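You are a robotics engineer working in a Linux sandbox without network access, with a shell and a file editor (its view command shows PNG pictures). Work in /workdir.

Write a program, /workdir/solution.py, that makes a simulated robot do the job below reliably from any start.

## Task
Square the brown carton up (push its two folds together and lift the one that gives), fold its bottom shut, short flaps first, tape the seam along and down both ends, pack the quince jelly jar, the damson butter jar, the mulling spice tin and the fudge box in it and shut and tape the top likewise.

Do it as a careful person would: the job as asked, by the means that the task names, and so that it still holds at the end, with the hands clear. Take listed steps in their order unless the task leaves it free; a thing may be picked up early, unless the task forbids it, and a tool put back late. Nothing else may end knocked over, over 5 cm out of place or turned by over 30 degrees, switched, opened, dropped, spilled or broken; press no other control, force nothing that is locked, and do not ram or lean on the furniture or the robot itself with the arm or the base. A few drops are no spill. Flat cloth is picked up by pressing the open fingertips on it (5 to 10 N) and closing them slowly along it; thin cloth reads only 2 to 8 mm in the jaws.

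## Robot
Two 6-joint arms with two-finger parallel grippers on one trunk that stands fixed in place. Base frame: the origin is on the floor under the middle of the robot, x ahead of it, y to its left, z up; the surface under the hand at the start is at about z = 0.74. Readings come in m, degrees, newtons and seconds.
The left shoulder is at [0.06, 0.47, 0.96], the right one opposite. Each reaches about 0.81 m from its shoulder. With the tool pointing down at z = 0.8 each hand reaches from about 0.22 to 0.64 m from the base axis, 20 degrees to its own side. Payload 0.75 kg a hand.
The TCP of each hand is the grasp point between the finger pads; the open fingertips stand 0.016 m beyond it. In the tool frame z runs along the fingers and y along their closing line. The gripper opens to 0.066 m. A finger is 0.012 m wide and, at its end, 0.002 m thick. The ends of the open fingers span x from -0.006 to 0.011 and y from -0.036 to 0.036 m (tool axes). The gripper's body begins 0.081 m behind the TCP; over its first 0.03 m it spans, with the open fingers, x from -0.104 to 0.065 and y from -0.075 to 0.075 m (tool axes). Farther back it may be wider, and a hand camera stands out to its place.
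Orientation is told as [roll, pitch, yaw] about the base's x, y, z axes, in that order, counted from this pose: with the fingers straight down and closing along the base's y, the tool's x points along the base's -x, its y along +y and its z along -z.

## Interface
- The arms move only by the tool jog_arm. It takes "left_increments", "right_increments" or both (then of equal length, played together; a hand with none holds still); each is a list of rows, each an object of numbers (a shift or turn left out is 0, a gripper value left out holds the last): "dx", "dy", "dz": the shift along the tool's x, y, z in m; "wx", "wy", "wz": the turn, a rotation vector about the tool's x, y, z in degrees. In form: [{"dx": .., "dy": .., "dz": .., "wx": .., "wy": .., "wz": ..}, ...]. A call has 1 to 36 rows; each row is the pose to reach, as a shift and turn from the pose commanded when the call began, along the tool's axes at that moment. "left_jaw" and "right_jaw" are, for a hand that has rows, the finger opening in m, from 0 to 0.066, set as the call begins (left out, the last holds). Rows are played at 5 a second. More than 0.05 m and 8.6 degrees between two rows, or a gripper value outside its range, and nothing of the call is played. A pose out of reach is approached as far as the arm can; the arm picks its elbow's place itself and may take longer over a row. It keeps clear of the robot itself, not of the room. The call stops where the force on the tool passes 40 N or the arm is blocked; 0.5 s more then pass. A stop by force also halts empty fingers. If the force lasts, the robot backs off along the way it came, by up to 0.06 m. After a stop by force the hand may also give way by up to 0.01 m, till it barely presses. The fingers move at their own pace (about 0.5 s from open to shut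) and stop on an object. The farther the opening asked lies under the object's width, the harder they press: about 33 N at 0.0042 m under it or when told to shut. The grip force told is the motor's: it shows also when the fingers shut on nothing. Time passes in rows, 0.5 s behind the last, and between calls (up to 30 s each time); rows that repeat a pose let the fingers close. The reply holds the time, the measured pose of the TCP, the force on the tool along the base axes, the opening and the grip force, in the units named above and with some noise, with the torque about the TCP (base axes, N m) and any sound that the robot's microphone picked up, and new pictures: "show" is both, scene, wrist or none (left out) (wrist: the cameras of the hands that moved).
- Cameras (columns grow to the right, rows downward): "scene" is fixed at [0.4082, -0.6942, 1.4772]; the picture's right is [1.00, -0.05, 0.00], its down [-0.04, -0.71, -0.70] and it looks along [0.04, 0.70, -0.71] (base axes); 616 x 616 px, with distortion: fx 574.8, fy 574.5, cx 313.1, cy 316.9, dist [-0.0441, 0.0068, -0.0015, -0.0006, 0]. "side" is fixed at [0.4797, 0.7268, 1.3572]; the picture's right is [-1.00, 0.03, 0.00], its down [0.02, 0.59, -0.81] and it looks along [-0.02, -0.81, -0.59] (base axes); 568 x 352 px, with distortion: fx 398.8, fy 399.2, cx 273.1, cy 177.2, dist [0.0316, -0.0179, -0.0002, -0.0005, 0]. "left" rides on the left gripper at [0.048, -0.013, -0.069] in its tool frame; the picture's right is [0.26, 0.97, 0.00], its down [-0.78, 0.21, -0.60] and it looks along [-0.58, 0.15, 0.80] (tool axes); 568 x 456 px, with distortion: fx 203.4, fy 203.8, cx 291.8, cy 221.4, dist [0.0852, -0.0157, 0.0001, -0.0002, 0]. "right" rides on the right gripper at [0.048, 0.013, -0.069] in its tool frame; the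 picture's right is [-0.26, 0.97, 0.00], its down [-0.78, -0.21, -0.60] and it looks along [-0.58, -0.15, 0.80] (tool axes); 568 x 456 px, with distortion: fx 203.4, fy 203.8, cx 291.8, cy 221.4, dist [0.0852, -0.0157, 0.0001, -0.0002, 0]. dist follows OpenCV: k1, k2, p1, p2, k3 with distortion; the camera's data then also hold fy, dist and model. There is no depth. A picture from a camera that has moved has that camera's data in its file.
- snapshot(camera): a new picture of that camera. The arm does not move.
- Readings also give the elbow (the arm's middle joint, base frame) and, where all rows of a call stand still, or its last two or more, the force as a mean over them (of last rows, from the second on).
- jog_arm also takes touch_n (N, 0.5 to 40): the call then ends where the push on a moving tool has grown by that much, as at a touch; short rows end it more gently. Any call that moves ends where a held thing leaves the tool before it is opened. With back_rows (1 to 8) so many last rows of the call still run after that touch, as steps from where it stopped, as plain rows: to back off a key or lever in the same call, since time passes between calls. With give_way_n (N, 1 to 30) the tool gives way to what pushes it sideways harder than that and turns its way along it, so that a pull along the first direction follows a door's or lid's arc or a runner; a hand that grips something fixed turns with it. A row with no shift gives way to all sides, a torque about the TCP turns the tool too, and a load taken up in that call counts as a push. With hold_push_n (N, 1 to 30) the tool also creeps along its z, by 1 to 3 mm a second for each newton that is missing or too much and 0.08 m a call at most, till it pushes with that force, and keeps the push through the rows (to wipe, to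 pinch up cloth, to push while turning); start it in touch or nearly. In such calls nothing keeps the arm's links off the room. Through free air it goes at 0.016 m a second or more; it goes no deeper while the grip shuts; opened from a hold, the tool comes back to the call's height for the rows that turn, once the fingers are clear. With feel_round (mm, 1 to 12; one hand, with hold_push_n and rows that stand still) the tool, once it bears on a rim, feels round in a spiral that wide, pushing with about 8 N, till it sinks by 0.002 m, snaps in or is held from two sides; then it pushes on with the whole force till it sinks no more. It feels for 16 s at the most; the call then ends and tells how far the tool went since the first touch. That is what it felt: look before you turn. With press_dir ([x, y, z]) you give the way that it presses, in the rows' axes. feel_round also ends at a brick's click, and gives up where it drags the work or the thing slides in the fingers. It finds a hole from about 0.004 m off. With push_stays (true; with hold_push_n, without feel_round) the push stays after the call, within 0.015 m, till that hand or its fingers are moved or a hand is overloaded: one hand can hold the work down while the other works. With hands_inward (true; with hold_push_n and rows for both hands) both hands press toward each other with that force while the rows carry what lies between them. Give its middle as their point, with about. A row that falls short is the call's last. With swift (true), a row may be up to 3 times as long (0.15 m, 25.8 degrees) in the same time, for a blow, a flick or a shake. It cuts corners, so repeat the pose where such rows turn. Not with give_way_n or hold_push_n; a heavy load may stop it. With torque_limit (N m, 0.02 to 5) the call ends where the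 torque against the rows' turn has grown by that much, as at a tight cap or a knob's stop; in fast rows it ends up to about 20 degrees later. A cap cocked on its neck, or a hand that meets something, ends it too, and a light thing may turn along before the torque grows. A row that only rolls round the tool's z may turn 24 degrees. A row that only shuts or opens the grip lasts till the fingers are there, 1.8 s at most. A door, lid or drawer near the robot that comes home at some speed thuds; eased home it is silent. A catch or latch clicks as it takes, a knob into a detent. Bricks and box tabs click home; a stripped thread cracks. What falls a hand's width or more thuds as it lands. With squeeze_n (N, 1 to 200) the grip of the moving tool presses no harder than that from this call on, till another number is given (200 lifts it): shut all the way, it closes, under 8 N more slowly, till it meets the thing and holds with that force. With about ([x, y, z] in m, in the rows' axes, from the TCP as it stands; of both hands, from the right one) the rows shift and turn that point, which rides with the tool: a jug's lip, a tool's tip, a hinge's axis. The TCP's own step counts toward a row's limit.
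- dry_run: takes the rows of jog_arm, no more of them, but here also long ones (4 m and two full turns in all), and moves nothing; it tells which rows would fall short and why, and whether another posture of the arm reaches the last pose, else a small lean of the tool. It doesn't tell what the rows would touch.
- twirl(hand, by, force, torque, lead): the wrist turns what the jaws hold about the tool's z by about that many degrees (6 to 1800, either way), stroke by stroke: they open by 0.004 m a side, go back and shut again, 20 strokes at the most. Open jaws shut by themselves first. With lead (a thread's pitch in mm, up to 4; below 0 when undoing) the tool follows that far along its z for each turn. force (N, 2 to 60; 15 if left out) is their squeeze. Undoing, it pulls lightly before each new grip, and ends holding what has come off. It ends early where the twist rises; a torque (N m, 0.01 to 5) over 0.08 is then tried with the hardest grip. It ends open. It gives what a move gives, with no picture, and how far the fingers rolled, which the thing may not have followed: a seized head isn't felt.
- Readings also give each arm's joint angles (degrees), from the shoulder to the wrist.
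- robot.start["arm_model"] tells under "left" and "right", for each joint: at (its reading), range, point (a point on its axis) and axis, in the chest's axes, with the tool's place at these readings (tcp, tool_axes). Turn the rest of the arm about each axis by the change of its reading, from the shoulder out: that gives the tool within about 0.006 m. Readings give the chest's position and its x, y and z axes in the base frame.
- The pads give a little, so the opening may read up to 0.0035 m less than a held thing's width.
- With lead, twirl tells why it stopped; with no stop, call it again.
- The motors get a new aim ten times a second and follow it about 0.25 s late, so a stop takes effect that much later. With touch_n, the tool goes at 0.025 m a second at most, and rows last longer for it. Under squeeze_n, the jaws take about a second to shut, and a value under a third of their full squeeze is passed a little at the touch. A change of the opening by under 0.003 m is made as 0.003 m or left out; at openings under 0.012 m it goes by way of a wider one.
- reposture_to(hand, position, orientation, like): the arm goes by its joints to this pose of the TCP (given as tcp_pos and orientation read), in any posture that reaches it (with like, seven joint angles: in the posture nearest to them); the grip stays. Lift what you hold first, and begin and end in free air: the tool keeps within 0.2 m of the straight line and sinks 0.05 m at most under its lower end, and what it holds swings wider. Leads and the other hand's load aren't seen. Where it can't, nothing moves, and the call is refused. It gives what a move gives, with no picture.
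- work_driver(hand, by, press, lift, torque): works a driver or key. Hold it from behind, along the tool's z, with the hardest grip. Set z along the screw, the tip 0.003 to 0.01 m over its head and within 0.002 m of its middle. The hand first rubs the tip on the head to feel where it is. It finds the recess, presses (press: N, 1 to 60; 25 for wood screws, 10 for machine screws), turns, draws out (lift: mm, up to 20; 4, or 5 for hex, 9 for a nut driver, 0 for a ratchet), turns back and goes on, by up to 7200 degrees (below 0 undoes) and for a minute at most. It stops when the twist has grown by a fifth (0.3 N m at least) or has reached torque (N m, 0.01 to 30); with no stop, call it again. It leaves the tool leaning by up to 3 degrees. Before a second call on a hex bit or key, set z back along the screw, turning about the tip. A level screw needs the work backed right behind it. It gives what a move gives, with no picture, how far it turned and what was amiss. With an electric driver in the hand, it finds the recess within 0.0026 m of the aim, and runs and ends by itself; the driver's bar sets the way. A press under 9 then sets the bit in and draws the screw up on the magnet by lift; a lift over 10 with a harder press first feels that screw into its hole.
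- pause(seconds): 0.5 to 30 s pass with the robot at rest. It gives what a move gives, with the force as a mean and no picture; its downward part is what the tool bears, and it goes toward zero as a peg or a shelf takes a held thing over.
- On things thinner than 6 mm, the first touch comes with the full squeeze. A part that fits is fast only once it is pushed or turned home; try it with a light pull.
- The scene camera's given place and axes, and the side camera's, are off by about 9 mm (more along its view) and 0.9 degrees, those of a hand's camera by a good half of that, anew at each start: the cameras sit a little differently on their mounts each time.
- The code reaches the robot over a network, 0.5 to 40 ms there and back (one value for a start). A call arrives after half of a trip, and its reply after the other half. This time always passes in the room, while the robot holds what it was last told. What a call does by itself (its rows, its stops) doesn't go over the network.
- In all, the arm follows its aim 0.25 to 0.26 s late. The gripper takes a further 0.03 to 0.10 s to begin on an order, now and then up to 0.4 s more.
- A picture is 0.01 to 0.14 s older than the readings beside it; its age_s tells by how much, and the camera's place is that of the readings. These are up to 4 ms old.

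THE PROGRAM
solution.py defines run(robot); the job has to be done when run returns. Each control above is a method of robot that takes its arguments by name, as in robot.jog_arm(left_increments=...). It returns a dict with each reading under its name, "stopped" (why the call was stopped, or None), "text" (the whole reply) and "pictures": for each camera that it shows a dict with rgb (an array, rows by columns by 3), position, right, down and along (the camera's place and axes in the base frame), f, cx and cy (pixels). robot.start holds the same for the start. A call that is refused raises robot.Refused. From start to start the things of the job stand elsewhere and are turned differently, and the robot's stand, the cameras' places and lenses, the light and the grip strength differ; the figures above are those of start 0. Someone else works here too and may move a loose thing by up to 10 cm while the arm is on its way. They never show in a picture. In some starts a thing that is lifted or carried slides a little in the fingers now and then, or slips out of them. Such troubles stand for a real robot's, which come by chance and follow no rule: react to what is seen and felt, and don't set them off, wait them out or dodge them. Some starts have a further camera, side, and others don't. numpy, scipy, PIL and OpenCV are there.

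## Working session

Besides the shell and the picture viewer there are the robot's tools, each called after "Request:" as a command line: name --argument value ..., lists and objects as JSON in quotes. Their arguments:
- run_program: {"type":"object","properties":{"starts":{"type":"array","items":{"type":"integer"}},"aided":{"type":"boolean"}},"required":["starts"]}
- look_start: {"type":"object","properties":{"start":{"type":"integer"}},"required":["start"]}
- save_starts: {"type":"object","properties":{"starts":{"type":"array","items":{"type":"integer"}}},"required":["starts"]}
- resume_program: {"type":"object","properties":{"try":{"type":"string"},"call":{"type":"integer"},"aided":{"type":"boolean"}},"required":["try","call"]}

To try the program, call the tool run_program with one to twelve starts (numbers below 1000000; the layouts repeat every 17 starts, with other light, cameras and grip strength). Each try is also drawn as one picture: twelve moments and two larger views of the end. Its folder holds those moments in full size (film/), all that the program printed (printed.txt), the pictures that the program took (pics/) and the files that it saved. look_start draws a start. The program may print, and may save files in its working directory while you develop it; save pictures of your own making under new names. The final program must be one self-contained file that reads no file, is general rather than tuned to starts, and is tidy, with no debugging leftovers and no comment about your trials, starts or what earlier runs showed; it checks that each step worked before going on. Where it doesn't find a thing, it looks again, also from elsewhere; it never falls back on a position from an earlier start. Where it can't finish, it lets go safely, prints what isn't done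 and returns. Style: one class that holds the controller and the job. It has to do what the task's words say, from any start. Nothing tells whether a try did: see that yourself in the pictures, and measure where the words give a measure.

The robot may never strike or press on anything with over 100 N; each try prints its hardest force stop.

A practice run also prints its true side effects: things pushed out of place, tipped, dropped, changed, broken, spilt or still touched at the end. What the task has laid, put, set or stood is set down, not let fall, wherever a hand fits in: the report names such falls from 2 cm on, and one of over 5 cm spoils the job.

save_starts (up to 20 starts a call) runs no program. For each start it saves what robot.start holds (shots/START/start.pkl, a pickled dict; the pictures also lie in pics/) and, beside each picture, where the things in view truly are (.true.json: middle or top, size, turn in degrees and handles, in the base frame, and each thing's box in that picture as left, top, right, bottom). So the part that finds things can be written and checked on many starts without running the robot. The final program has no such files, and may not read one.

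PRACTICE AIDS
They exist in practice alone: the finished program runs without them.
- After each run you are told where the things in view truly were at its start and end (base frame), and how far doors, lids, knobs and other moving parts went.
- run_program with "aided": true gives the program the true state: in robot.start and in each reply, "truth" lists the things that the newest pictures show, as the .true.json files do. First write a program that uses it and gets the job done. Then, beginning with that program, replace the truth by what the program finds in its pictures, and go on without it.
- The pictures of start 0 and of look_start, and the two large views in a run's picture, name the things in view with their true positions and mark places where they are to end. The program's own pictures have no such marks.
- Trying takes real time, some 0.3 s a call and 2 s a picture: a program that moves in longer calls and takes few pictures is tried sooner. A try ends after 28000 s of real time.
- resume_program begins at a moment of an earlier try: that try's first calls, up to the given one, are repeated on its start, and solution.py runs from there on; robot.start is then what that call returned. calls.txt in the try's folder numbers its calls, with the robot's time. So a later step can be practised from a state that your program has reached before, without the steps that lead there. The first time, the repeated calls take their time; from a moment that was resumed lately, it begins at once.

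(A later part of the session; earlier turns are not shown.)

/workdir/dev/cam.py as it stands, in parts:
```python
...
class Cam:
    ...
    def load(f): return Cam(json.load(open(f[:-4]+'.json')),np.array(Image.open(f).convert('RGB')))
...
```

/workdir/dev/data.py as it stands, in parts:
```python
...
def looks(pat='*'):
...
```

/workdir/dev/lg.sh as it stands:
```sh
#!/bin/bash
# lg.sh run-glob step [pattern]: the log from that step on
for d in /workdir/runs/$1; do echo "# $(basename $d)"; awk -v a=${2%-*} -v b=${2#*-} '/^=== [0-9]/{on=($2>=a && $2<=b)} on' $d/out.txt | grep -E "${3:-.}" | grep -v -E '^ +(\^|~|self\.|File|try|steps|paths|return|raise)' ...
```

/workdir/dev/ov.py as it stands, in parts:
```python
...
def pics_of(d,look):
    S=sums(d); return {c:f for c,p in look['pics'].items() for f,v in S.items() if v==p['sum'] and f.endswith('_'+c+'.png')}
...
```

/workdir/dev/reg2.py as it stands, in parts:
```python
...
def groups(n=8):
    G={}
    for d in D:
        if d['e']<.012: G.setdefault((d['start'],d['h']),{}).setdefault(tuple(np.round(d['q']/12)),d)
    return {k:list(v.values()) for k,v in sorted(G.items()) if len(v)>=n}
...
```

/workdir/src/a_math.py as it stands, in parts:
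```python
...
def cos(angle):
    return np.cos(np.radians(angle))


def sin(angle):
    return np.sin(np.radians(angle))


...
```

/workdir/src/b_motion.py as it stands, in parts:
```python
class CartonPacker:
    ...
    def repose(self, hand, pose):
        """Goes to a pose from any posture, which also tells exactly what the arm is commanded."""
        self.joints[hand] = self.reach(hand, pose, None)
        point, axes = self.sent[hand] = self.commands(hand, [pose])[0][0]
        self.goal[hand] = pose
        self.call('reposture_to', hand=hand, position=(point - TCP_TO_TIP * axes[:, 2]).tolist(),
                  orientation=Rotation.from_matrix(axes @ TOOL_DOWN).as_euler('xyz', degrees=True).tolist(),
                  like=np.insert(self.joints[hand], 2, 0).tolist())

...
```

```bash
cd /workdir; W=210 dev/lg.sh "060_start102" 4-6; cat dev/lk.py; ls runs/060_start102 runs/060_start102/film; cat runs/060_start102/printed.txt | head -30
```

```text
# 060_start102
=== 4 fetch the tape gun call=141 W=795
[143] take_gun:1268(418,-130,866) A-18 t90 sk2 F90 L90 N90 R88 |r e=[0 -1 1] F=[-12 4 -3] w=66
 refine#16 tap[542 -571]ERR[-1 1]1 1.47
[146] take_gun:1271(418,-130,866) A-18 t90 sk2 F90 L90 N90 R88 |r e=[1 -2 2] F=[2 -1 4] w=66
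[147] take_gun:1272(418,-130,866) A-18 t90 sk2 F90 L90 N90 R88 |r e=[1 -1 1] F=[2 -1 5] w=66
[148] take_gun:1273(418,-130,866) A-18 t90 sk2 F90 L90 N90 R88 |r e=[0 -1 -1] F=[-6 1 6] w=24
[149] take_gun:1274(418,-130,866) A-18 t90 sk2 F90 L90 N90 R88 |r e=[-3 -1 -4] F=[-20 4 -6] w=23 G[0.614, -0.566, 0.867] y-2.0 t48
[150] take_gun:1275(418,-130,866) A-18 t90 sk2 F90 L90 N90 R88 |r e=[-2 0 -4] F=[-19 4 -7] w=23 G[0.615, -0.565, 0.867] y-2.0 t48
[151] take_gun:1277(418,-130,866) A-18 t90 sk2 F90 L90 N90 R88 |r e=[0 1 3] F=[2 -1 -11] w=23 G[0.617, -0.565, 0.945] y-3.0 t47
 seat#17 [1. 0. -0. -6. 0. 3.] G[0.617, -0.565, 0.945] y-3.0 t47
[154] fetch_gun:1292(418,-130,866) A-18 t90 sk2 F90 L90 N90 R88 |r e=[1 -1 -3] F=[-18 -10 -15] w=22 roller[135 -6 44]/[8 7 -2] l12 s-1
 seat#18 [-0. 1. 0. -0. 0. 1.] roller[135 -6 44]/[1 10 -1] l12 s-1
[156] fetch_gun:1294(418,-130,866) A-18 t90 sk2 F90 L90 N90 R88 |r e=[1 0 -3] F=[-18 -8 -16] w=22 roller[142 -6 44]/[1 8 -2] l13 s-2
=== 5 lay the tape call=156 W=964
[157] lay_tape:1299(418,-130,866) A-18 t90 sk2 F90 L90 N90 R88 |r e=[0 -2 7] F=[9 6 2] w=22 roller[145 -3 -47]/[1 6 -1] l14 s-1
[158] lay_tape:1300(418,-130,866) A-18 t90 sk2 F90 L90 N90 R88 |r e=[11 -12 4] F=[24 6 -2] w=23 roller[134 -7 -49]/[-13 1 -1] l21 s0
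[159] lay_tape:1301(418,-128,866) A-18 t90 sk2 F90 L90 N90 R88 |r e=[-1 -3 22] F=[14 6 9] w=22 HEARD rip,rip,rip roller[57 1 17]/[0 5 0] l12 s1
 seat#19 [1. -0. 0. 0. -0. 0.] roller[58 1 17]/[-3 5 -2] l12 s1
[161] lay_tape:1306(418,-128,866) A-18 t90 sk2 F90 L90 N90 R88 |l e=[1 0 -5] F=[0 4 -8] w=66 roller[58 1 17]/[-4 5 -2] l12 s1
[162] lay_tape:1307(418,-128,866) A-18 t90 sk2 F90 L90 N90 R88 |l e=[0 0 1] F=[4 -3 5] w=66 HEARD rip roller[56 1 17]/[-2 5 -2] l12 s1
[163] lay_tape:1308(418,-128,866) A-18 t90 sk2 F90 L90 N90 R88 |l e=[4 -8 36] F=[11 -12 20] w=40 roller[54 0 16]/[-2 5 -1] l11 s1
[164] lay_tape:1309(418,-128,866) A-18 t90 sk2 F90 L90 N90 R88 |r e=[0 -3 24] F=[10 6 10] w=22 HEARD rip roller[-11 -2 17]/[-2 4 -2] l12 s2
[165] lay_tape:1310(418,-128,866) A-18 t90 sk2 F90 L90 N90 R88 |r e=[2 -4 23] F=[7 7 11] w=22 HEARD rip,rip roller[-86 -3 17]/[-4 7 -2] l15 s2
[166] lay_tape:1313(418,-128,866) A-18 t90 sk2 F90 L90 N90 R88 |r e=[3 -4 23] F=[7 7 11] w=22 HEARD rip roller[-99 -3 17]/[-3 9 -2] l16 s1
[167] lay_tape:1313(418,-128,866) A-18 t90 sk2 F90 L90 N90 R88 |r e=[2 -4 23] F=[6 6 11] w=22 roller[-106 -1 17]/[-3 7 -3] l16 s2
[168] lay_tape:1313(418,-128,866) A-18 t90 sk2 F90 L90 N90 R88 |r e=[-2 -3 15] F=[1 1 0] w=22 roller[-125 -7 8]/[-3 8 -2] l15 s1
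[169] lay_tape:1317(418,-128,866) A-18 t90 sk2 F90 L90 N90 R88 |r e=[0 2 -2] F=[0 1 1] w=22 roller[-124 -11 -9]/[0 10 -2] l29 s-2
[170] lay_tape:1317(418,-128,866) A-18 t90 sk2 F90 L90 N90 R88 |r e=[-4 2 -1] F=[-1 2 1] w=22 roller[-123 -6 -18]/[9 5 6] l42 s0
[171] lay_tape:1317(418,-128,866) A-18 t90 sk2 F90 L90 N90 R88 |r e=[-6 2 0] F=[-3 0 1] w=23 HEARD rip roller[-123 -4 -33]/[13 5 16] l58 s1
[172] lay_tape:1317(418,-128,866) A-18 t90 sk2 F90 L90 N90 R88 |r e=[-6 3 0] F=[-4 3 2] w=23 HEARD rip roller[-124 -4 -52]/[14 6 17] l58 s1
[173] lay_tape:1317(418,-128,866) A-18 t90 sk2 F90 L90 N90 R88 |r e=[-6 3 1] F=[-5 3 2] w=23 roller[-123 -4 -70]/[13 5 18] l59 s1
[174] lay_tape:1318(418,-128,866) A-18 t90 sk2 F90 L90 N90 R88 |r e=[-3 0 -1] F=[-3 2 -12] w=23 roller[-123 -8 -70]/[16 6 13] l45 s0
[175] lay_tape:1319(418,-128,866) A-18 t90 sk2 F90 L90 N90 R88 |r e=[-2 3 2] F=[-3 2 -10] w=23 roller[-134 -5 -68]/[20 7 10] l35 s0
[176] lay_tape:1320(418,-128,866) A-18 t90 sk2 F90 L90 N90 R88 |r e=[2 0 1] F=[1 2 -12] w=22 roller[-169 -4 -44]/[12 2 5] l31 s0
[177] lay_tape:1321(418,-128,866) A-18 t90 sk2 F90 L90 N90 R88 |l e=[0 1 -2] F=[1 0 -8] w=40 |r e=[1 2 -3] F=[-7 -2 -13] w=22 HEARD snap roller[-25 -173 75]/[5 2 2] l13 s0
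 see#20 ag[43 65 40 -3] 0.6s [417 -128] A-18 sk2 fl[90 88 90 85] ERR[-2 0 0 0][0 -3 0 -3]
=== 6 put the gun back call=181 W=1158
[183] put_gun_back:1281(418,-128,866) A-18 t90 sk2 F90 L90 N90 R88 |r e=[0 0 -2] F=[-20 4 -9] w=22 G[0.621, -0.57, 0.957] y-6.0 t48
[184] put_gun_back:1283(418,-128,866) A-18 t90 sk2 F90 L90 N90 R88 |r e=[1 -2 0] F=[3 -1 7] w=22
[185] put_gun_back:1285(418,-128,866) A-18 t90 sk2 F90 L90 N90 R88 |r e=[1 -2 0] F=[-4 0 -1] w=66
[186] put_gun_back:1286(418,-128,866) A-18 t90 sk2 F90 L90 N90 R88 |r e=[-1 0 -3] F=[2 -1 -8] w=66
 refine#21 tap[548 -565]ERR[0 0]1 1.46
"lk.py run idx,idx cams [w] : montage of looks"
import sys,pickle,numpy as np,cv2
from ov import pics_of
from PIL import Image
rows=[]
w=int(sys.argv[4]) if len(sys.argv)>4 else 480
for run in sys.argv[1].split(','):
  d='/workdir/runs/'+run; L=pickle.load(open(d+'/looks.pkl','rb'))
  for i in sys.argv[2].split(','):
    l=L[int(i)]; P=pics_of(d,l); row=[]
    for c in sys.argv[3].split(','):
        im=np.array(Image.open(P[c]).convert('RGB')) if c in P else np.zeros((456,568,3),np.uint8)
        h=int(w*456/568); s=min(w/im.shape[1],h/im.shape[0]); im=cv2.resize(im,None,fx=s,fy=s,interpolation=cv2.INTER_AREA)
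        o=np.zeros((h,w,3),np.uint8); o[:im.shape[0],:im.shape[1]]=im[:h,:w]; cv2.putText(o,f"{i} {l['at'][0]} {c}",(3,14),0,.45,(255,255,0),1); row.append(o)
    rows.append(np.hstack(row))
Image.fromarray(np.vstack(rows)).save('/tmp/m.png')
runs/060_start102:
calls.txt
film
film.png
log.pkl
looks.pkl
out.txt
pics
printed.txt
solution.py
states.pkl

runs/060_start102/film:
00_0s.png
01_55s.png
02_124s.png
03_245s.png
04_331s.png
05_370s.png
06_403s.png
07_445s.png
08_480s.png
09_522s.png
10_586s.png
11_613s.png
```

View /workdir/runs/060_start102/film.png

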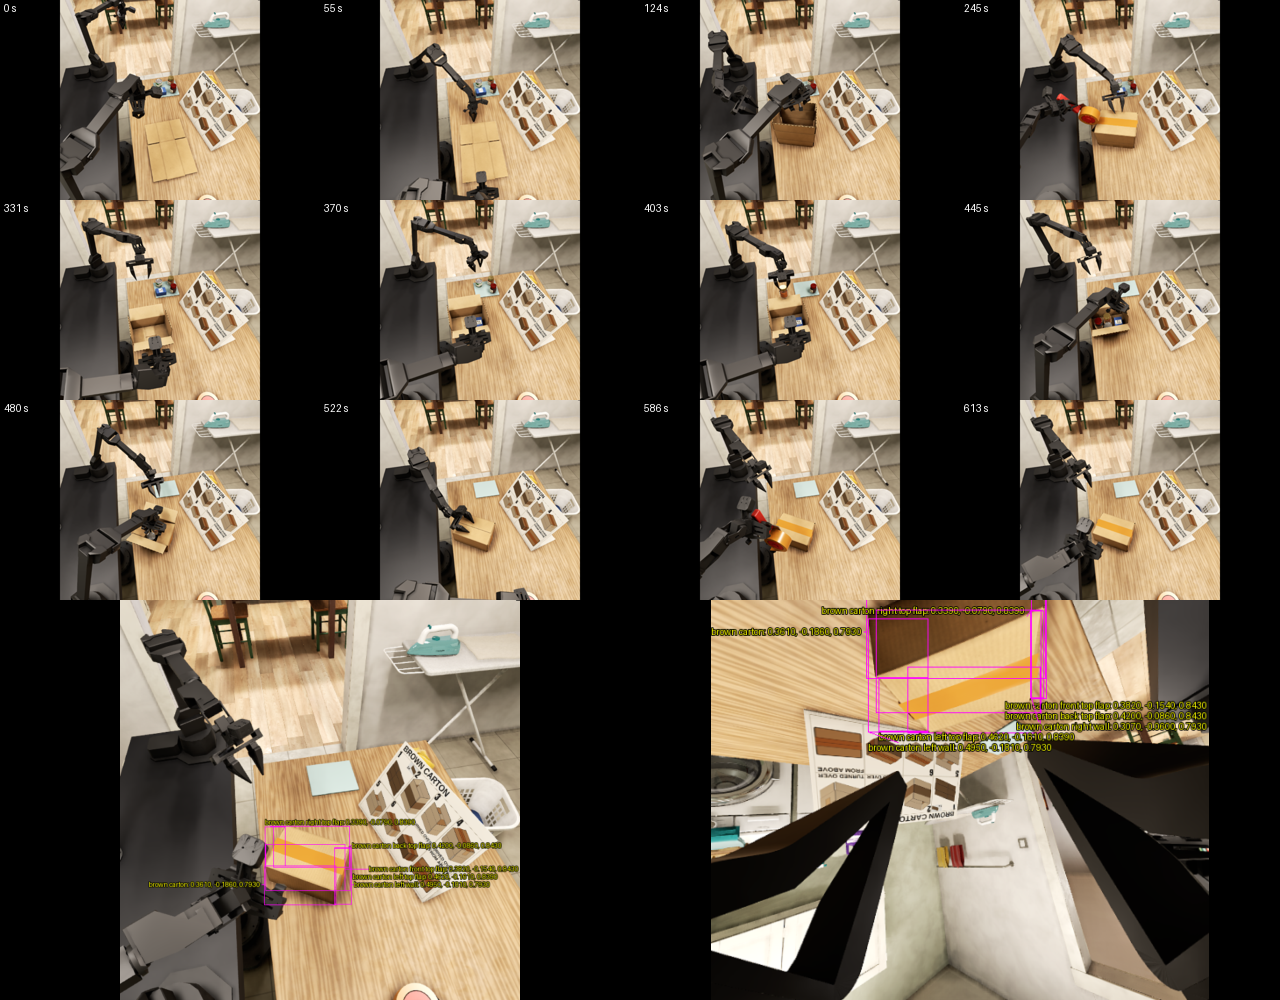

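```bash
cd /workdir; for d in runs/060_start*; do echo "# $d"; grep -E "lay_tape|=== (5|16)" $d/out.txt | awk '/===/{printf "\n  "} /HEARD/{match($0,/:[0-9]+/); l=substr($0,RSTART+3,RLENGTH-3); match($0,/HEARD [a-z,]+/); s=substr($0,RSTART+6,RLENGTH-6); gsub(/rip/,"r",s); gsub(/snap/,"SNAP",s); printf "%s:%s ", l, s}'; echo; done
```

```text
# runs/060_start102

  01:r,r,r 07:r 09:r 10:r,r 13:r 17:r 17:r 21:SNAP 
  01:r,r 08:r 09:r 10:r,r 21:SNAP 
# runs/060_start103

  01:r,r 09:r 10:r,r 17:r 17:r 21:SNAP 
  01:r,r 09:r 10:r,r 17:r 21:SNAP 
# runs/060_start104

  01:r,r,r 09:r 10:r,r 13:r 21:SNAP 
  01:r,r,r 09:r 10:r,r 17:r 17:r 17:SNAP,r 21:SNAP 
# runs/060_start105

  01:r 09:r 10:r,r 21:SNAP 
  01:r,r,r 09:r,r 10:r 21:SNAP 
# runs/060_start106

  01:r,r,r 09:r 10:r,r 17:r 17:r 21:SNAP 
  01:r,r 09:r 10:r,r 17:r 17:r 17:SNAP,r 21:SNAP 
# runs/060_start107

  01:r,r 09:r 10:r,r 21:SNAP 
  01:r,r,r 09:r,r 10:r 21:SNAP 
# runs/060_start109

  01:r,r,r 09:r 10:r,r 17:r 17:r 21:SNAP 
  01:r,r 08:r 09:r 10:r,r 21:SNAP 
# runs/060_start111

  01:r,r 09:r 10:r,r 17:r 17:r 21:SNAP 
  01:r,r 09:r 10:r,r 17:r 17:r 17:r 17:SNAP,r 19:SNAP 
# runs/060_start113

  01:r,r,r 09:r 10:r,r 17:r 17:r 21:SNAP 
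  01:r,r,r 09:r 10:r,r 21:SNAP 
# runs/060_start115

  01:r,r,r 09:r,r 10:r,r 17:r 21:SNAP 
  01:r,r 08:r 09:r 10:r,r 21:SNAP 
# runs/060_start117

  01:r,r,r 09:r 10:r,r 17:r 17:r 21:SNAP 
  01:r,r,r 09:r 10:r,r 21:SNAP 
# runs/060_start118

  01:r,r 09:r 10:r,r 17:r 17:r 21:SNAP 
  00:r 01:r,r 08:r 09:r 10:r,r 21:SNAP 
```

```bash
cd /workdir; W=210 dev/lg.sh "060_start102" 15-18 | sed -E 's/\([0-9,-]+\) A-?[0-9]+ t90 sk-?[0-9]+//'; ls start0/pics; cat runs/060_start102/calls.txt | sed -n 170,180p
```

```text
# 060_start102
=== 15 fetch the tape gun call=396 W=2221
[398] take_gun:1268(401,-120,795) A-33 t91 sk-2 F90 L90 N90 R90 |r e=[-1 1 2] F=[-13 4 -1] w=66
 refine#54 tap[549 -565]ERR[1 0]1 1.53
[401] take_gun:1271(401,-120,795) A-33 t91 sk-2 F90 L90 N90 R90 |r e=[-1 0 3] F=[1 -1 4] w=66
[402] take_gun:1272(401,-120,795) A-33 t91 sk-2 F90 L90 N90 R90 |r e=[1 -1 1] F=[2 -1 5] w=66
[403] take_gun:1273(401,-120,794) A-33 t91 sk-2 F90 L90 N90 R90 |r e=[0 0 -1] F=[0 -1 5] w=22
[404] take_gun:1274(401,-120,794) A-33 t91 sk-2 F90 L90 N90 R90 |r e=[-1 -1 -5] F=[-21 4 -6] w=22 G[0.626, -0.57, 0.87] y-3.0 t48
[405] take_gun:1275(401,-120,794) A-33 t91 sk-2 F90 L90 N90 R90 |r e=[0 -1 -4] F=[-2 1 -2] w=22 G[0.627, -0.57, 0.871] y-3.0 t48
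[406] take_gun:1277(401,-120,794) A-33 t91 sk-2 F90 L90 N90 R90 |r e=[1 0 3] F=[-3 0 -10] w=22 G[0.628, -0.569, 0.949] y-3.0 t46
 seat#55 [-1. -0. 0. 0. -2. 0.] G[0.628, -0.569, 0.949] y-3.0 t46
[409] fetch_gun:1292 F90 L90 N90 R90 |r e=[0 -1 -1] F=[-12 -7 -10] w=22 roller[145 -1 46]/[-3 4 -1] l14 s0
 seat#56 [-1. 0. -0. 0. -2. 0.] roller[143 0 46]/[0 1 -1] l13 s0
[411] fetch_gun:1294 F90 L90 N90 R90 |r e=[1 1 -2] F=[16 11 0] w=22 roller[144 3 44]/[-2 0 -1] l14 s1
=== 16 lay the tape call=411 W=2405
[412] lay_tape:1299 F90 L90 N90 R90 |r e=[2 0 -1] F=[2 -1 1] w=22 roller[147 3 -55]/[-3 0 -1] l14 s1
[413] lay_tape:1300 F90 L90 N90 R90 |r e=[11 -10 4] F=[21 6 -7] w=22 roller[131 1 -48]/[-10 0 -2] l19 s1
[414] lay_tape:1301 F90 L90 N90 R90 |r e=[3 -1 16] F=[12 7 4] w=22 HEARD rip,rip roller[63 10 12]/[-4 0 0] l12 s3
 seat#57 [-0. 0. 1. 0. -2. 0.] roller[63 10 12]/[-3 0 -1] l12 s3
[416] lay_tape:1306 F90 L90 N90 R90 |l e=[0 0 -2] F=[6 -17 -5] w=66 roller[63 10 12]/[-4 0 -1] l12 s3
[417] lay_tape:1307 F90 L90 N90 R90 |l e=[-1 0 0] F=[-18 15 2] w=66 roller[63 10 12]/[-4 -1 -1] l12 s3
[418] lay_tape:1308 F90 L90 N90 R90 |l e=[5 -9 34] F=[8 -7 19] w=40 HEARD rip roller[61 10 12]/[-3 -1 -1] l12 s3
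[419] lay_tape:1309 F90 L90 N90 R90 |r e=[4 -1 20] F=[9 8 6] w=22 HEARD rip roller[-7 2 12]/[-5 2 -1] l12 s3
[420] lay_tape:1310 F90 L90 N90 R90 |r e=[4 3 18] F=[-1 -8 5] w=22 HEARD rip,rip roller[-91 -4 12]/[-3 11 -3] l13 s0
[421] lay_tape:1313 F90 L90 N90 R90 |r e=[6 2 17] F=[-1 -10 5] w=22 roller[-99 -4 12]/[-3 11 -3] l16 s0
[422] lay_tape:1313 F90 L90 N90 R90 |r e=[7 1 17] F=[-1 -10 6] w=22 roller[-105 -7 12]/[-4 13 -3] l17 s-1
[423] lay_tape:1313 F90 L90 N90 R90 |r e=[3 2 3] F=[0 -3 -1] w=22 roller[-124 -12 -1]/[-2 12 -3] l14 s-2
[424] lay_tape:1317 F90 L90 N90 R90 |r e=[2 1 -1] F=[0 -14 -6] w=22 roller[-121 -14 -8]/[-1 9 -3] l30 s-2
[425] lay_tape:1317 F90 L90 N90 R90 |r e=[-2 2 0] F=[-1 -12 -4] w=22 roller[-122 -14 -15]/[9 9 4] l43 s-1
[426] lay_tape:1317 F90 L90 N90 R90 |r e=[-4 3 2] F=[0 -11 -1] w=23 roller[-124 -13 -29]/[15 10 15] l58 s1
[427] lay_tape:1317 F90 L90 N90 R90 |r e=[-4 2 2] F=[1 -10 1] w=23 roller[-123 -14 -47]/[16 10 16] l59 s2
[428] lay_tape:1317 F90 L90 N90 R90 |r e=[-4 3 2] F=[-2 -9 1] w=23 roller[-124 -13 -67]/[16 10 17] l59 s2
[429] lay_tape:1318 F90 L90 N90 R90 |r e=[0 1 3] F=[-2 15 -9] w=23 roller[-123 -19 -64]/[19 15 11] l45 s-1
[430] lay_tape:1319 F90 L90 N90 R90 |r e=[0 0 2] F=[-1 16 -9] w=23 roller[-131 -24 -65]/[19 20 7] l36 s-3
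[431] lay_tape:1320 F90 L90 N90 R90 |r e=[0 1 2] F=[1 2 -12] w=23 roller[-176 -14 -43]/[16 9 5] l30 s-1
[432] lay_tape:1321 F90 L90 N90 R90 |l e=[1 -1 -1] F=[6 -9 -1] w=40 |r e=[3 1 0] F=[6 8 0] w=22 HEARD snap roller[-26 -178 79]/[9 4 1] l12 s0
 see#58 ag[38 65 37 3] 0.5s [399 -119] A-33 sk-2 fl[90 87 90 91] ERR[-1 1 0 0][0 -4 0 0]
=== 17 put the gun back call=436 W=2646
[438] put_gun_back:1281 F90 L90 N90 R90 |r e=[1 0 -1] F=[-25 5 -11] w=22 G[0.631, -0.571, 0.962] y-5.0 t47
[439] put_gun_back:1283 F90 L90 N90 R90 |r e=[1 1 3] F=[2 -1 3] w=22 G[0.552, -0.564, 0.771] y-3.0 t2
[440] put_gun_back:1285 F90 L90 N90 R90 |r e=[0 1 2] F=[-4 1 -1] w=66
[441] put_gun_back:1286 F90 L90 N90 R90 |r e=[1 0 -2] F=[1 0 -7] w=66
 refine#59 tap[552 -565]ERR[0 0]0 1.53
=== 18 finish call=443 W=2703
[445] finish:1517 F90 L90 N90 R90 |r e=[1 0 -2] F=[9 3 5] w=66
 see#60 ag[73 67 38 45] 0.6s [399 -119] A-33 sk-2 fl[90 86 90 87] ERR[-2 1 0 1][0 -5 0 -3]
=== END 613.0
000_left.json
000_left.png
000_right.json
000_right.png
000_scene.json
000_scene.png
000_side.json
000_side.png
170 237.7 s jog_arm
171 240.3 s jog_arm
172 241.6 s jog_arm
173 243.0 s jog_arm
174 244.1 s jog_arm
175 245.1 s jog_arm
176 246.4 s jog_arm
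177 251.8 s jog_arm
178 251.9 s snapshot
179 252.0 s snapshot
180 252.0 s snapshot
```

```bash
cd /workdir/dev; python3 lk.py 060_start102 20,58,60 left,scene,right 560
```

```text
(no output)
```

View /tmp/m.png

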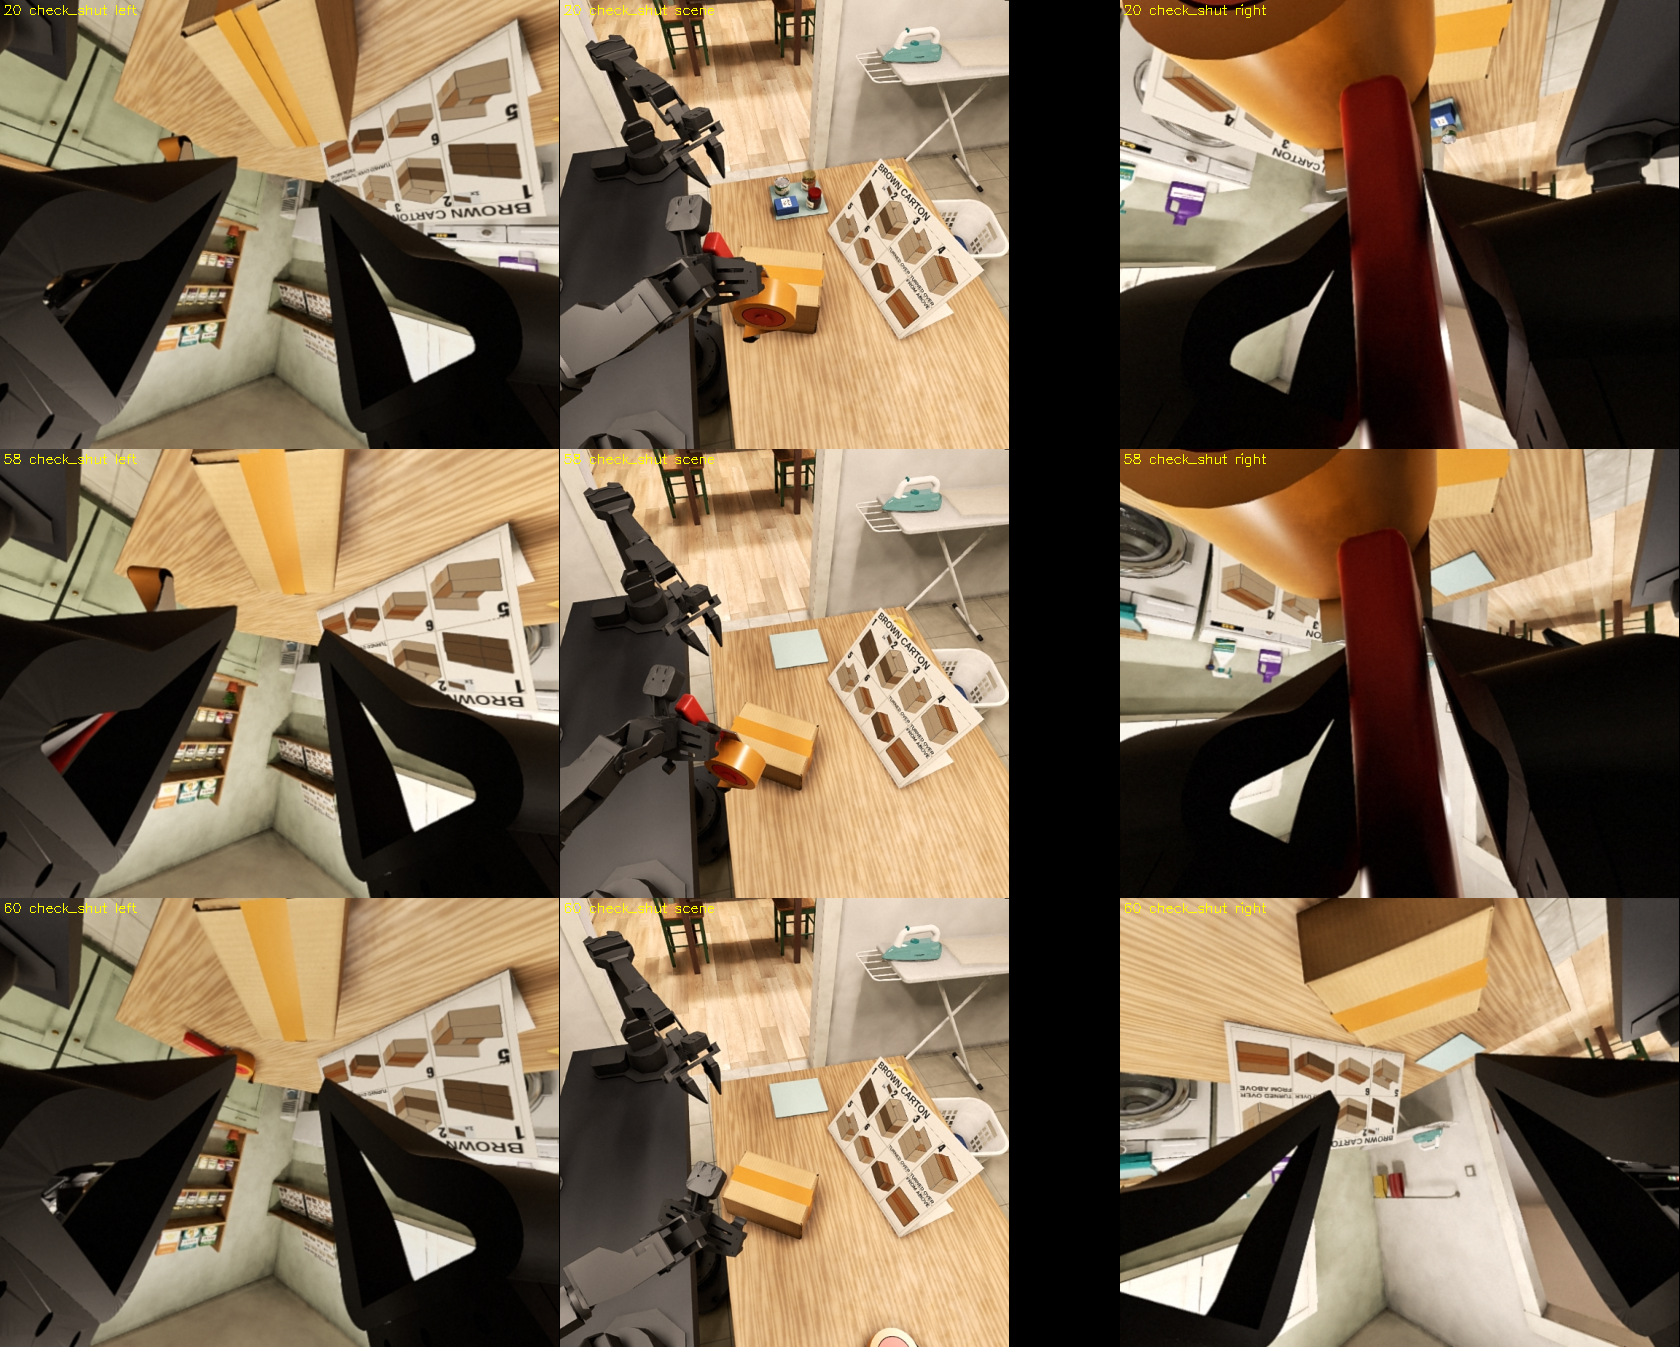

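```bash
cd /workdir/dev; cat ov.py | head -30; cat > zc.py <<'E'
"zc.py runs idx cam [half] [gamma]: crops round the carton"
import sys,pickle,glob,numpy as np,cv2
from ov import pics_of
from PIL import Image
tiles=[]
half=float(sys.argv[4]) if len(sys.argv)>4 else .17
g=float(sys.argv[5]) if len(sys.argv)>5 else 1
for run in sys.argv[1].split(','):
 for d in sorted(glob.glob('/workdir/runs/'+run)):
  L=pickle.load(open(d+'/looks.pkl','rb'))
  for key in sys.argv[2].split(','):
    if ':' in key:
        st,k=key.split(':'); c=[l for l in L if l['step']==int(st)]
        if not c: continue
        l=c[int(k)]
    else: l=L[int(key)]
    P=pics_of(d,l); me=pickle.loads(l['me'])
    for c in sys.argv[3].split(','):
        if c not in P: continue
        p=l['pics'][c]; im=np.array(Image.open(P[c]).convert('RGB'))
        X=np.r_[me['centre'],me['rim']-.04]-p['position']; z=X@p['along']
        u=p['cx']+p['f']*(X@p['right'])/z; v=p['cy']+p['f']*(X@p['down'])/z; r=half*p['f']/z
        S=400; M=np.array([[S/2/r,0,S/2-u*S/2/r],[0,S/2/r,S/2-v*S/2/r]])
        o=cv2.warpAffine(im,M,(S,S),flags=cv2.INTER_CUBIC); o=np.uint8(255*(o/255.)**g)
        cv2.putText(o,f"{d.split('/')[-1]} {key} {c}",(3,14),0,.45,(0,0,255),1); tiles.append(o)
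n=min(4,len(tiles))
while len(tiles)%n: tiles.append(np.zeros_like(tiles[0]))
Image.fromarray(np.vstack([np.hstack(tiles[i:i+n]) for i in range(0,len(tiles),n)])).save('/tmp/m.png')
E
python3 zc.py '060_start*' 18:-1 scene .17 .6
```

```text
"overlay the read arm on a scene/side picture"
import sys,pickle,glob,numpy as np,cv2
from cam import *
import geo
from scipy.spatial.transform import Rotation as R
from PIL import Image
import os
def sums(d):
    if not os.path.exists(d+'/sums.pkl'):
        pickle.dump({f:int(np.array(Image.open(f).convert('RGB')).sum()) for f in sorted(glob.glob(d+'/pics/*.png'))},open(d+'/sums.pkl','wb'))
    return pickle.load(open(d+'/sums.pkl','rb'))
def pics_of(d,look):
    S=sums(d); return {c:f for c,p in look['pics'].items() for f,v in S.items() if v==p['sum'] and f.endswith('_'+c+'.png')}
if __name__=='__main__':
    ims=[]
    for spec in sys.argv[1:]:
        run,name,idx,cam=spec.split(':'); d='/workdir/runs/'+run
        l=[l for l in pickle.load(open(d+'/looks.pkl','rb')) if l['at'][0]==name][int(idx)]
        c=Cam.load(pics_of(d,l)[cam]); im=cv2.resize(np.uint8(255*(c.rgb/255.)**.55),None,fx=3,fy=3,interpolation=cv2.INTER_CUBIC); r=l['L']
        for h in ('left','right'):
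            A=R.from_euler('xyz',r[h+'_orientation'],degrees=True).as_matrix()@np.diag([-1,1,-1.])
            P=r[h+'_tcp_pos']+geo.hand(r[h+'_grip_width'])@A.T
            for u in c.px(np.r_[P,[r[h+'_elbow']],[r[h+'_tcp_pos']-.2*A[:,2]]]):
                if np.isfinite(u).all(): cv2.circle(im,tuple(int(x) for x in u*3+1),2,(0,255,0),-1)
        u=(c.px(np.array(r['right_tcp_pos'])+[0,0,.05])*3).astype(int); im=np.pad(im,((400,400),(400,400),(0,0)))
        ims.append(im[u[1]+50:u[1]+750,u[0]+50:u[0]+750])
    Image.fromarray(np.hstack(ims)).save('/tmp/m.png')
```

View /tmp/m.png

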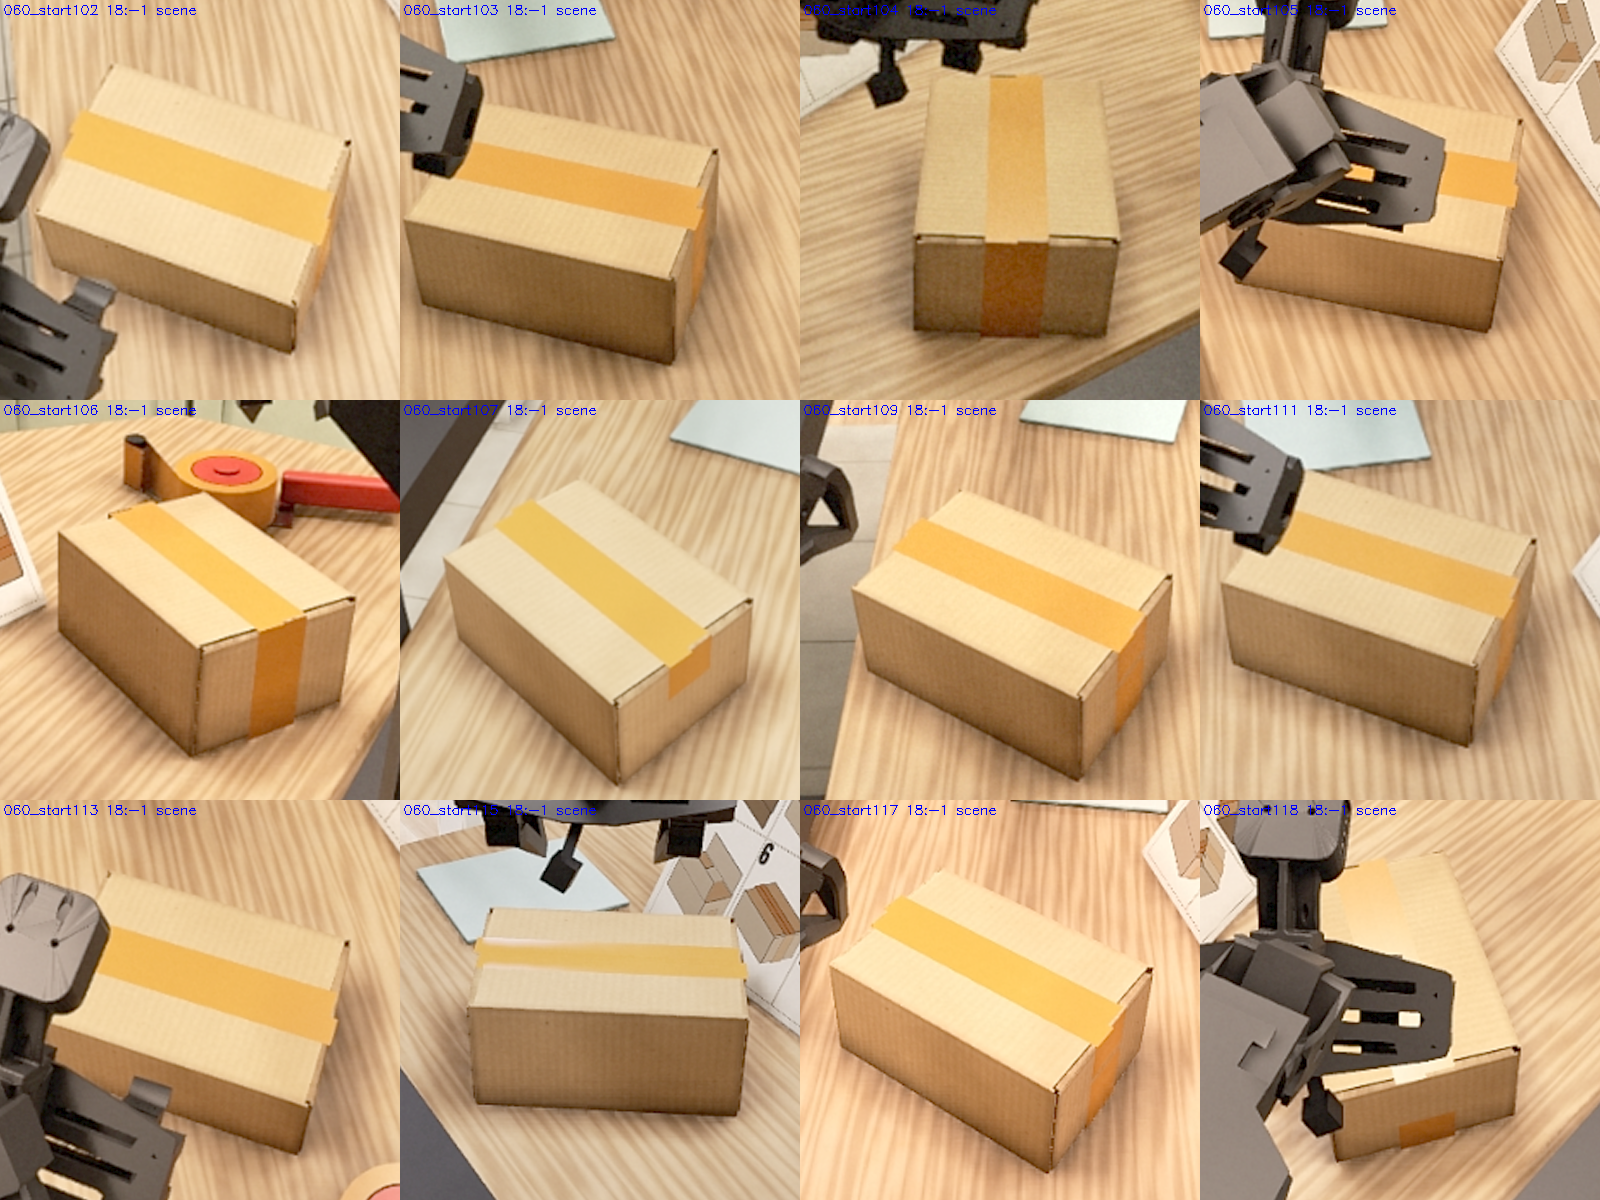

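```bash
cd /workdir; cat > dev/nw.py <<'E'
import re,sys,glob
for d in sorted(glob.glob('/workdir/runs/'+sys.argv[1])):
    txt=open(d+'/out.txt').read()
    for part in txt.split('=== ')[1:]:
        if 'lay the tape' not in part.split('\n')[0]: continue
        rows=[l for l in part.split('\n') if 'roller' in l and l.startswith('[')]
        out=[]
        for l in rows:
            m=re.search(r'roller\[\s*(-?\d+)\s+(-?\d+)\s+(-?\d+)\]/\[\s*(-?\d+)\s+(-?\d+)\s+(-?\d+)\] l(-?\d+) s(-?\d+)',l)
            if not m: continue
            v=list(map(int,m.groups())); h=re.search(r'HEARD (\S+)',l); h=''.join(x[0].upper() for x in h.group(1).split(',')) if h else ''
            if v[0]<int(sys.argv[2]) and v[0]>int(sys.argv[3]): out.append(f"{v[0]},{v[1]},{v[2]}/{v[6]}{h}")
        print(d[-3:],part.split()[0],' '.join(out))
E
python3 dev/nw.py '060_start*' -95 -300
```

```text
102 5 -99,-3,17/16R -106,-1,17/16 -125,-7,8/15 -124,-11,-9/29 -123,-6,-18/42 -123,-4,-33/58R -124,-4,-52/58R -123,-4,-70/59 -123,-8,-70/45 -134,-5,-68/35 -169,-4,-44/31
102 16 -99,-4,12/16 -105,-7,12/17 -124,-12,-1/14 -121,-14,-8/30 -122,-14,-15/43 -124,-13,-29/58 -123,-14,-47/59 -124,-13,-67/59 -123,-19,-64/45 -131,-24,-65/36 -176,-14,-43/30
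103 5 -100,-1,15/16 -106,-1,15/16 -122,-7,7/15 -123,-7,-10/29 -122,-2,-19/43R -123,2,-31/58 -123,3,-50/59R -122,3,-67/60 -124,-4,-66/45 -132,-4,-65/36 -168,0,-43/30
103 16 -99,0,11/15 -103,3,11/17 -123,-4,-2/15 -124,-11,-12/29 -124,-6,-20/42 -125,-5,-35/57R -123,-5,-52/58 -125,-5,-74/58 -126,-8,-71/44 -136,-14,-69/34 -182,-19,-46/27
104 5 -101,-10,15/18R -122,-16,7/15 -120,-17,-11/30 -120,-12,-21/43 -122,-7,-36/58 -123,-4,-54/58 -123,-4,-75/58 -122,-14,-72/45 -135,-10,-72/35 -173,-8,-52/29
104 16 -96,-3,11/17 -96,-3,12/19 -103,-3,12/20 -133,-8,-6/15 -121,-11,-12/30 -121,-8,-21/43 -122,-5,-34/58R -122,-5,-50/60R -122,-5,-69/60SR -122,-7,-70/45 -132,-6,-70/35 -175,-9,-49/29
105 5 -105,5,15/14 -124,-1,9/11 -126,-5,-10/27 -122,-2,-20/41 -121,2,-35/56 -123,2,-56/56 -122,4,-74/56 -126,-2,-71/42 -140,-6,-70/32 -188,-10,-50/25
105 16 -96,6,11/12R -106,6,12/14 -127,0,-4/11 -134,-4,-15/26 -123,-1,-20/42 -123,-1,-37/56 -123,-2,-57/56 -123,0,-74/57 -127,-3,-74/42 -141,-3,-75/32 -190,-5,-49/25
106 5 -104,-1,15/16 -121,-5,8/15 -126,-7,-11/30 -128,-6,-22/42 -127,-1,-36/58R -127,2,-51/59R -127,3,-71/59 -127,0,-72/45 -138,-2,-68/35 -177,-7,-51/30
106 16 -99,5,12/18 -102,3,12/19 -126,-5,-5/15 -126,-13,-13/30 -124,-10,-20/44 -126,-8,-35/58R -127,-5,-51/59R -126,-5,-69/60SR -126,-6,-69/45 -133,-9,-68/36 -178,-9,-52/29
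107 5 -101,1,14/13RR -121,-3,9/13 -131,-11,-10/29 -127,-6,-15/44 -130,-5,-37/58 -129,-1,-54/59 -129,-3,-73/59 -131,-9,-69/45 -141,-15,-70/35 -192,-19,-49/28
107 16 -103,-3,12/17 -107,-3,12/18 -130,-6,-3/15 -128,-12,-12/30 -128,-9,-20/43 -130,-6,-38/58 -130,-8,-56/58 -131,-8,-75/58 -130,-13,-71/45 -143,-18,-70/34 -182,-9,-49/30
109 5 -98,-7,15/16 -111,-7,12/15 -121,-13,6/15 -121,-12,-11/29 -121,-8,-21/43R -122,-4,-35/58 -122,-3,-52/58R -122,-3,-71/59 -121,-6,-70/45 -134,-12,-69/35 -166,-3,-47/31
109 16 -99,-2,11/17 -124,-10,-5/14 -122,-17,-12/29 -121,-12,-21/42 -123,-12,-37/57 -123,-9,-50/58 -123,-9,-72/58 -124,-15,-70/44 -135,-21,-69/34 -169,-7,-48/30
111 5 -99,8,15/18 -118,5,10/15 -122,1,-10/30 -125,4,-21/42R -123,3,-34/58 -122,4,-49/59R -123,4,-69/59 -122,1,-67/45 -132,-1,-67/35 -169,1,-46/30
111 16 -96,7,12/17 -120,5,3/14 -124,-1,-8/29 -123,-1,-16/43R -124,0,-28/58R -125,2,-44/60R -125,3,-62/60SR -125,2,-64/45 -127,1,-61/37S -166,-3,-43/31
113 5 -101,0,15/15 -113,-4,10/14 -119,-7,-9/30 -121,-4,-16/43 -122,1,-31/57R -123,0,-51/58R -122,0,-69/59 -121,-7,-66/44 -134,-11,-68/35 -169,-2,-42/30
113 16 -97,2,12/18 -122,-3,0/15 -122,-10,-11/29 -121,-6,-16/43 -124,-3,-31/57 -123,-4,-48/59 -123,-4,-69/59 -124,-10,-65/45 -135,-15,-66/34 -173,-6,-44/30
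115 5 -98,-3,14/15 -104,-4,14/16 -120,-10,9/14 -122,-14,-10/29 -123,-11,-19/41 -125,-6,-38/56R -125,-4,-55/56 -125,-2,-73/57 -125,-12,-69/44 -139,-15,-69/33 -177,-21,-45/28
115 16 -98,-4,11/16 -102,-4,12/17 -125,-9,0/14 -125,-12,-9/29 -124,-11,-19/42 -127,-6,-33/57 -125,-7,-49/58 -126,-7,-70/58 -128,-14,-68/44 -134,-19,-66/35 -183,-23,-46/28
117 5 -103,5,15/17 -122,-1,7/15 -123,-4,-9/29 -120,-1,-17/43 -122,-1,-35/58R -122,0,-51/59R -122,0,-70/59 -122,-2,-69/45 -132,-2,-70/36 -173,-1,-48/30
117 16 -98,0,11/17 -103,-1,12/18 -122,-5,-2/15 -123,-9,-9/30 -123,-7,-18/42 -125,-4,-34/57 -124,-3,-49/59 -125,-4,-72/58 -126,-9,-70/44 -136,-13,-70/34 -179,-15,-48/29
118 5 -100,-8,14/16 -114,-9,12/15 -126,-15,0/14 -124,-17,-10/30 -125,-10,-17/43 -125,-6,-32/58R -125,-6,-47/59R -124,-5,-66/60 -125,-8,-66/45 -133,-9,-65/35 -173,-5,-45/30
118 16 -101,-4,12/18 -121,-9,1/16 -124,-16,-9/30 -123,-14,-16/44 -125,-11,-32/58 -127,-12,-50/59 -125,-12,-67/59 -126,-18,-66/45 -135,-22,-67/35 -179,-19,-45/29
```

```bash
cd /workdir/dev; cat > zg.py <<'E'
"zg.py runs key cams: crops round the gun head"
import sys,pickle,glob,numpy as np,cv2
from ov import pics_of
from PIL import Image
tiles=[]
half=float(sys.argv[4]); g=float(sys.argv[5])
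for run in sys.argv[1].split(','):
 for d in sorted(glob.glob('/workdir/runs/'+run)):
  L=pickle.load(open(d+'/looks.pkl','rb'))
  for key in sys.argv[2].split(','):
    st,k=key.split(':'); l=[l for l in L if l['step']==int(st)][int(k)]
    P=pics_of(d,l); me=pickle.loads(l['me'])
    for c in sys.argv[3].split(','):
        if c not in P: continue
        p=l['pics'][c]; im=np.array(Image.open(P[c]).convert('RGB'))
        y=np.radians(me['gun'][1])
        X=me['gun'][0]+.09*np.array([np.cos(y),np.sin(y),0])-p['position']; z=X@p['along']
        u=p['cx']+p['f']*(X@p['right'])/z; v=p['cy']+p['f']*(X@p['down'])/z; r=half*p['f']/z
        S=500; M=np.array([[S/2/r,0,S/2-u*S/2/r],[0,S/2/r,S/2-v*S/2/r]])
        o=cv2.warpAffine(im,M,(S,S),flags=cv2.INTER_CUBIC); o=np.uint8(255*(o/255.)**g)
        cv2.putText(o,f"{d.split('/')[-1]} {key} {c}",(3,14),0,.45,(0,0,255),1); tiles.append(o)
n=min(3,len(tiles))
while len(tiles)%n: tiles.append(np.zeros_like(tiles[0]))
Image.fromarray(np.vstack([np.hstack(tiles[i:i+n]) for i in range(0,len(tiles),n)])).save('/tmp/m.png')
E
python3 zg.py '060_start102,060_start107,060_start106' 4:0 right,scene .11 .7; grep -n -A12 "^SHAPES" ../src/a_eyes.py; grep -n -B1 -A6 "^GUN_RED" ../src/a_eyes.py
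```

```text
225:SHAPES = {'fudge box': [(BOARD + 0.036, oblong(-0.0255, 0.0255, 0.0385), 'blue'),
226-                        (BOARD + 0.036, oblong(-0.021, 0.021, 0.0155), 'white')],
227-          'spice tin': [(BOARD + 0.05, disc(0.0255), 'steel')],
228-          'quince jar': [(BOARD + 0.072, disc(0.0222), 'gold')],
229-          'damson jar': [(BOARD + 0.072, disc(0.0222), 'red')],
230-          'tape gun': [(TABLE + 0.056, disc(0.036, 0.0345, 0.009), 'red'), (TABLE + 0.054, disc(0.053, 0.0345, 0.009), None),
231-                       (TABLE + 0.043, oblong(-0.142, -0.018, 0.011, -0.0165), 'red')]}
232-
233-YAWS = {'fudge box': np.arange(0, 180, 12.0), 'tape gun': np.arange(-66, 67, 6.0)}
234-
235-# The gun's red parts as the hand's own camera sees them: the hub's face and the head end of the handle
236-GUN_RED_PARTS = [np.c_[disc(0.036, 0.0345, 0.009), np.full(36, 0.027)],
237-                 np.array([(u, -0.0165 + side * (0.011 - bevel), w) for u, bevel in ((-0.085, 0), (-0.021, 0), (-0.018, 0.003))
235-# The gun's red parts as the hand's own camera sees them: the hub's face and the head end of the handle
236:GUN_RED_PARTS = [np.c_[disc(0.036, 0.0345, 0.009), np.full(36, 0.027)],
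237-                 np.array([(u, -0.0165 + side * (0.011 - bevel), w) for u, bevel in ((-0.085, 0), (-0.021, 0), (-0.018, 0.003))
238-                           for side in (-1, 1) for w in (0.014 - bevel, -0.02)])]
```

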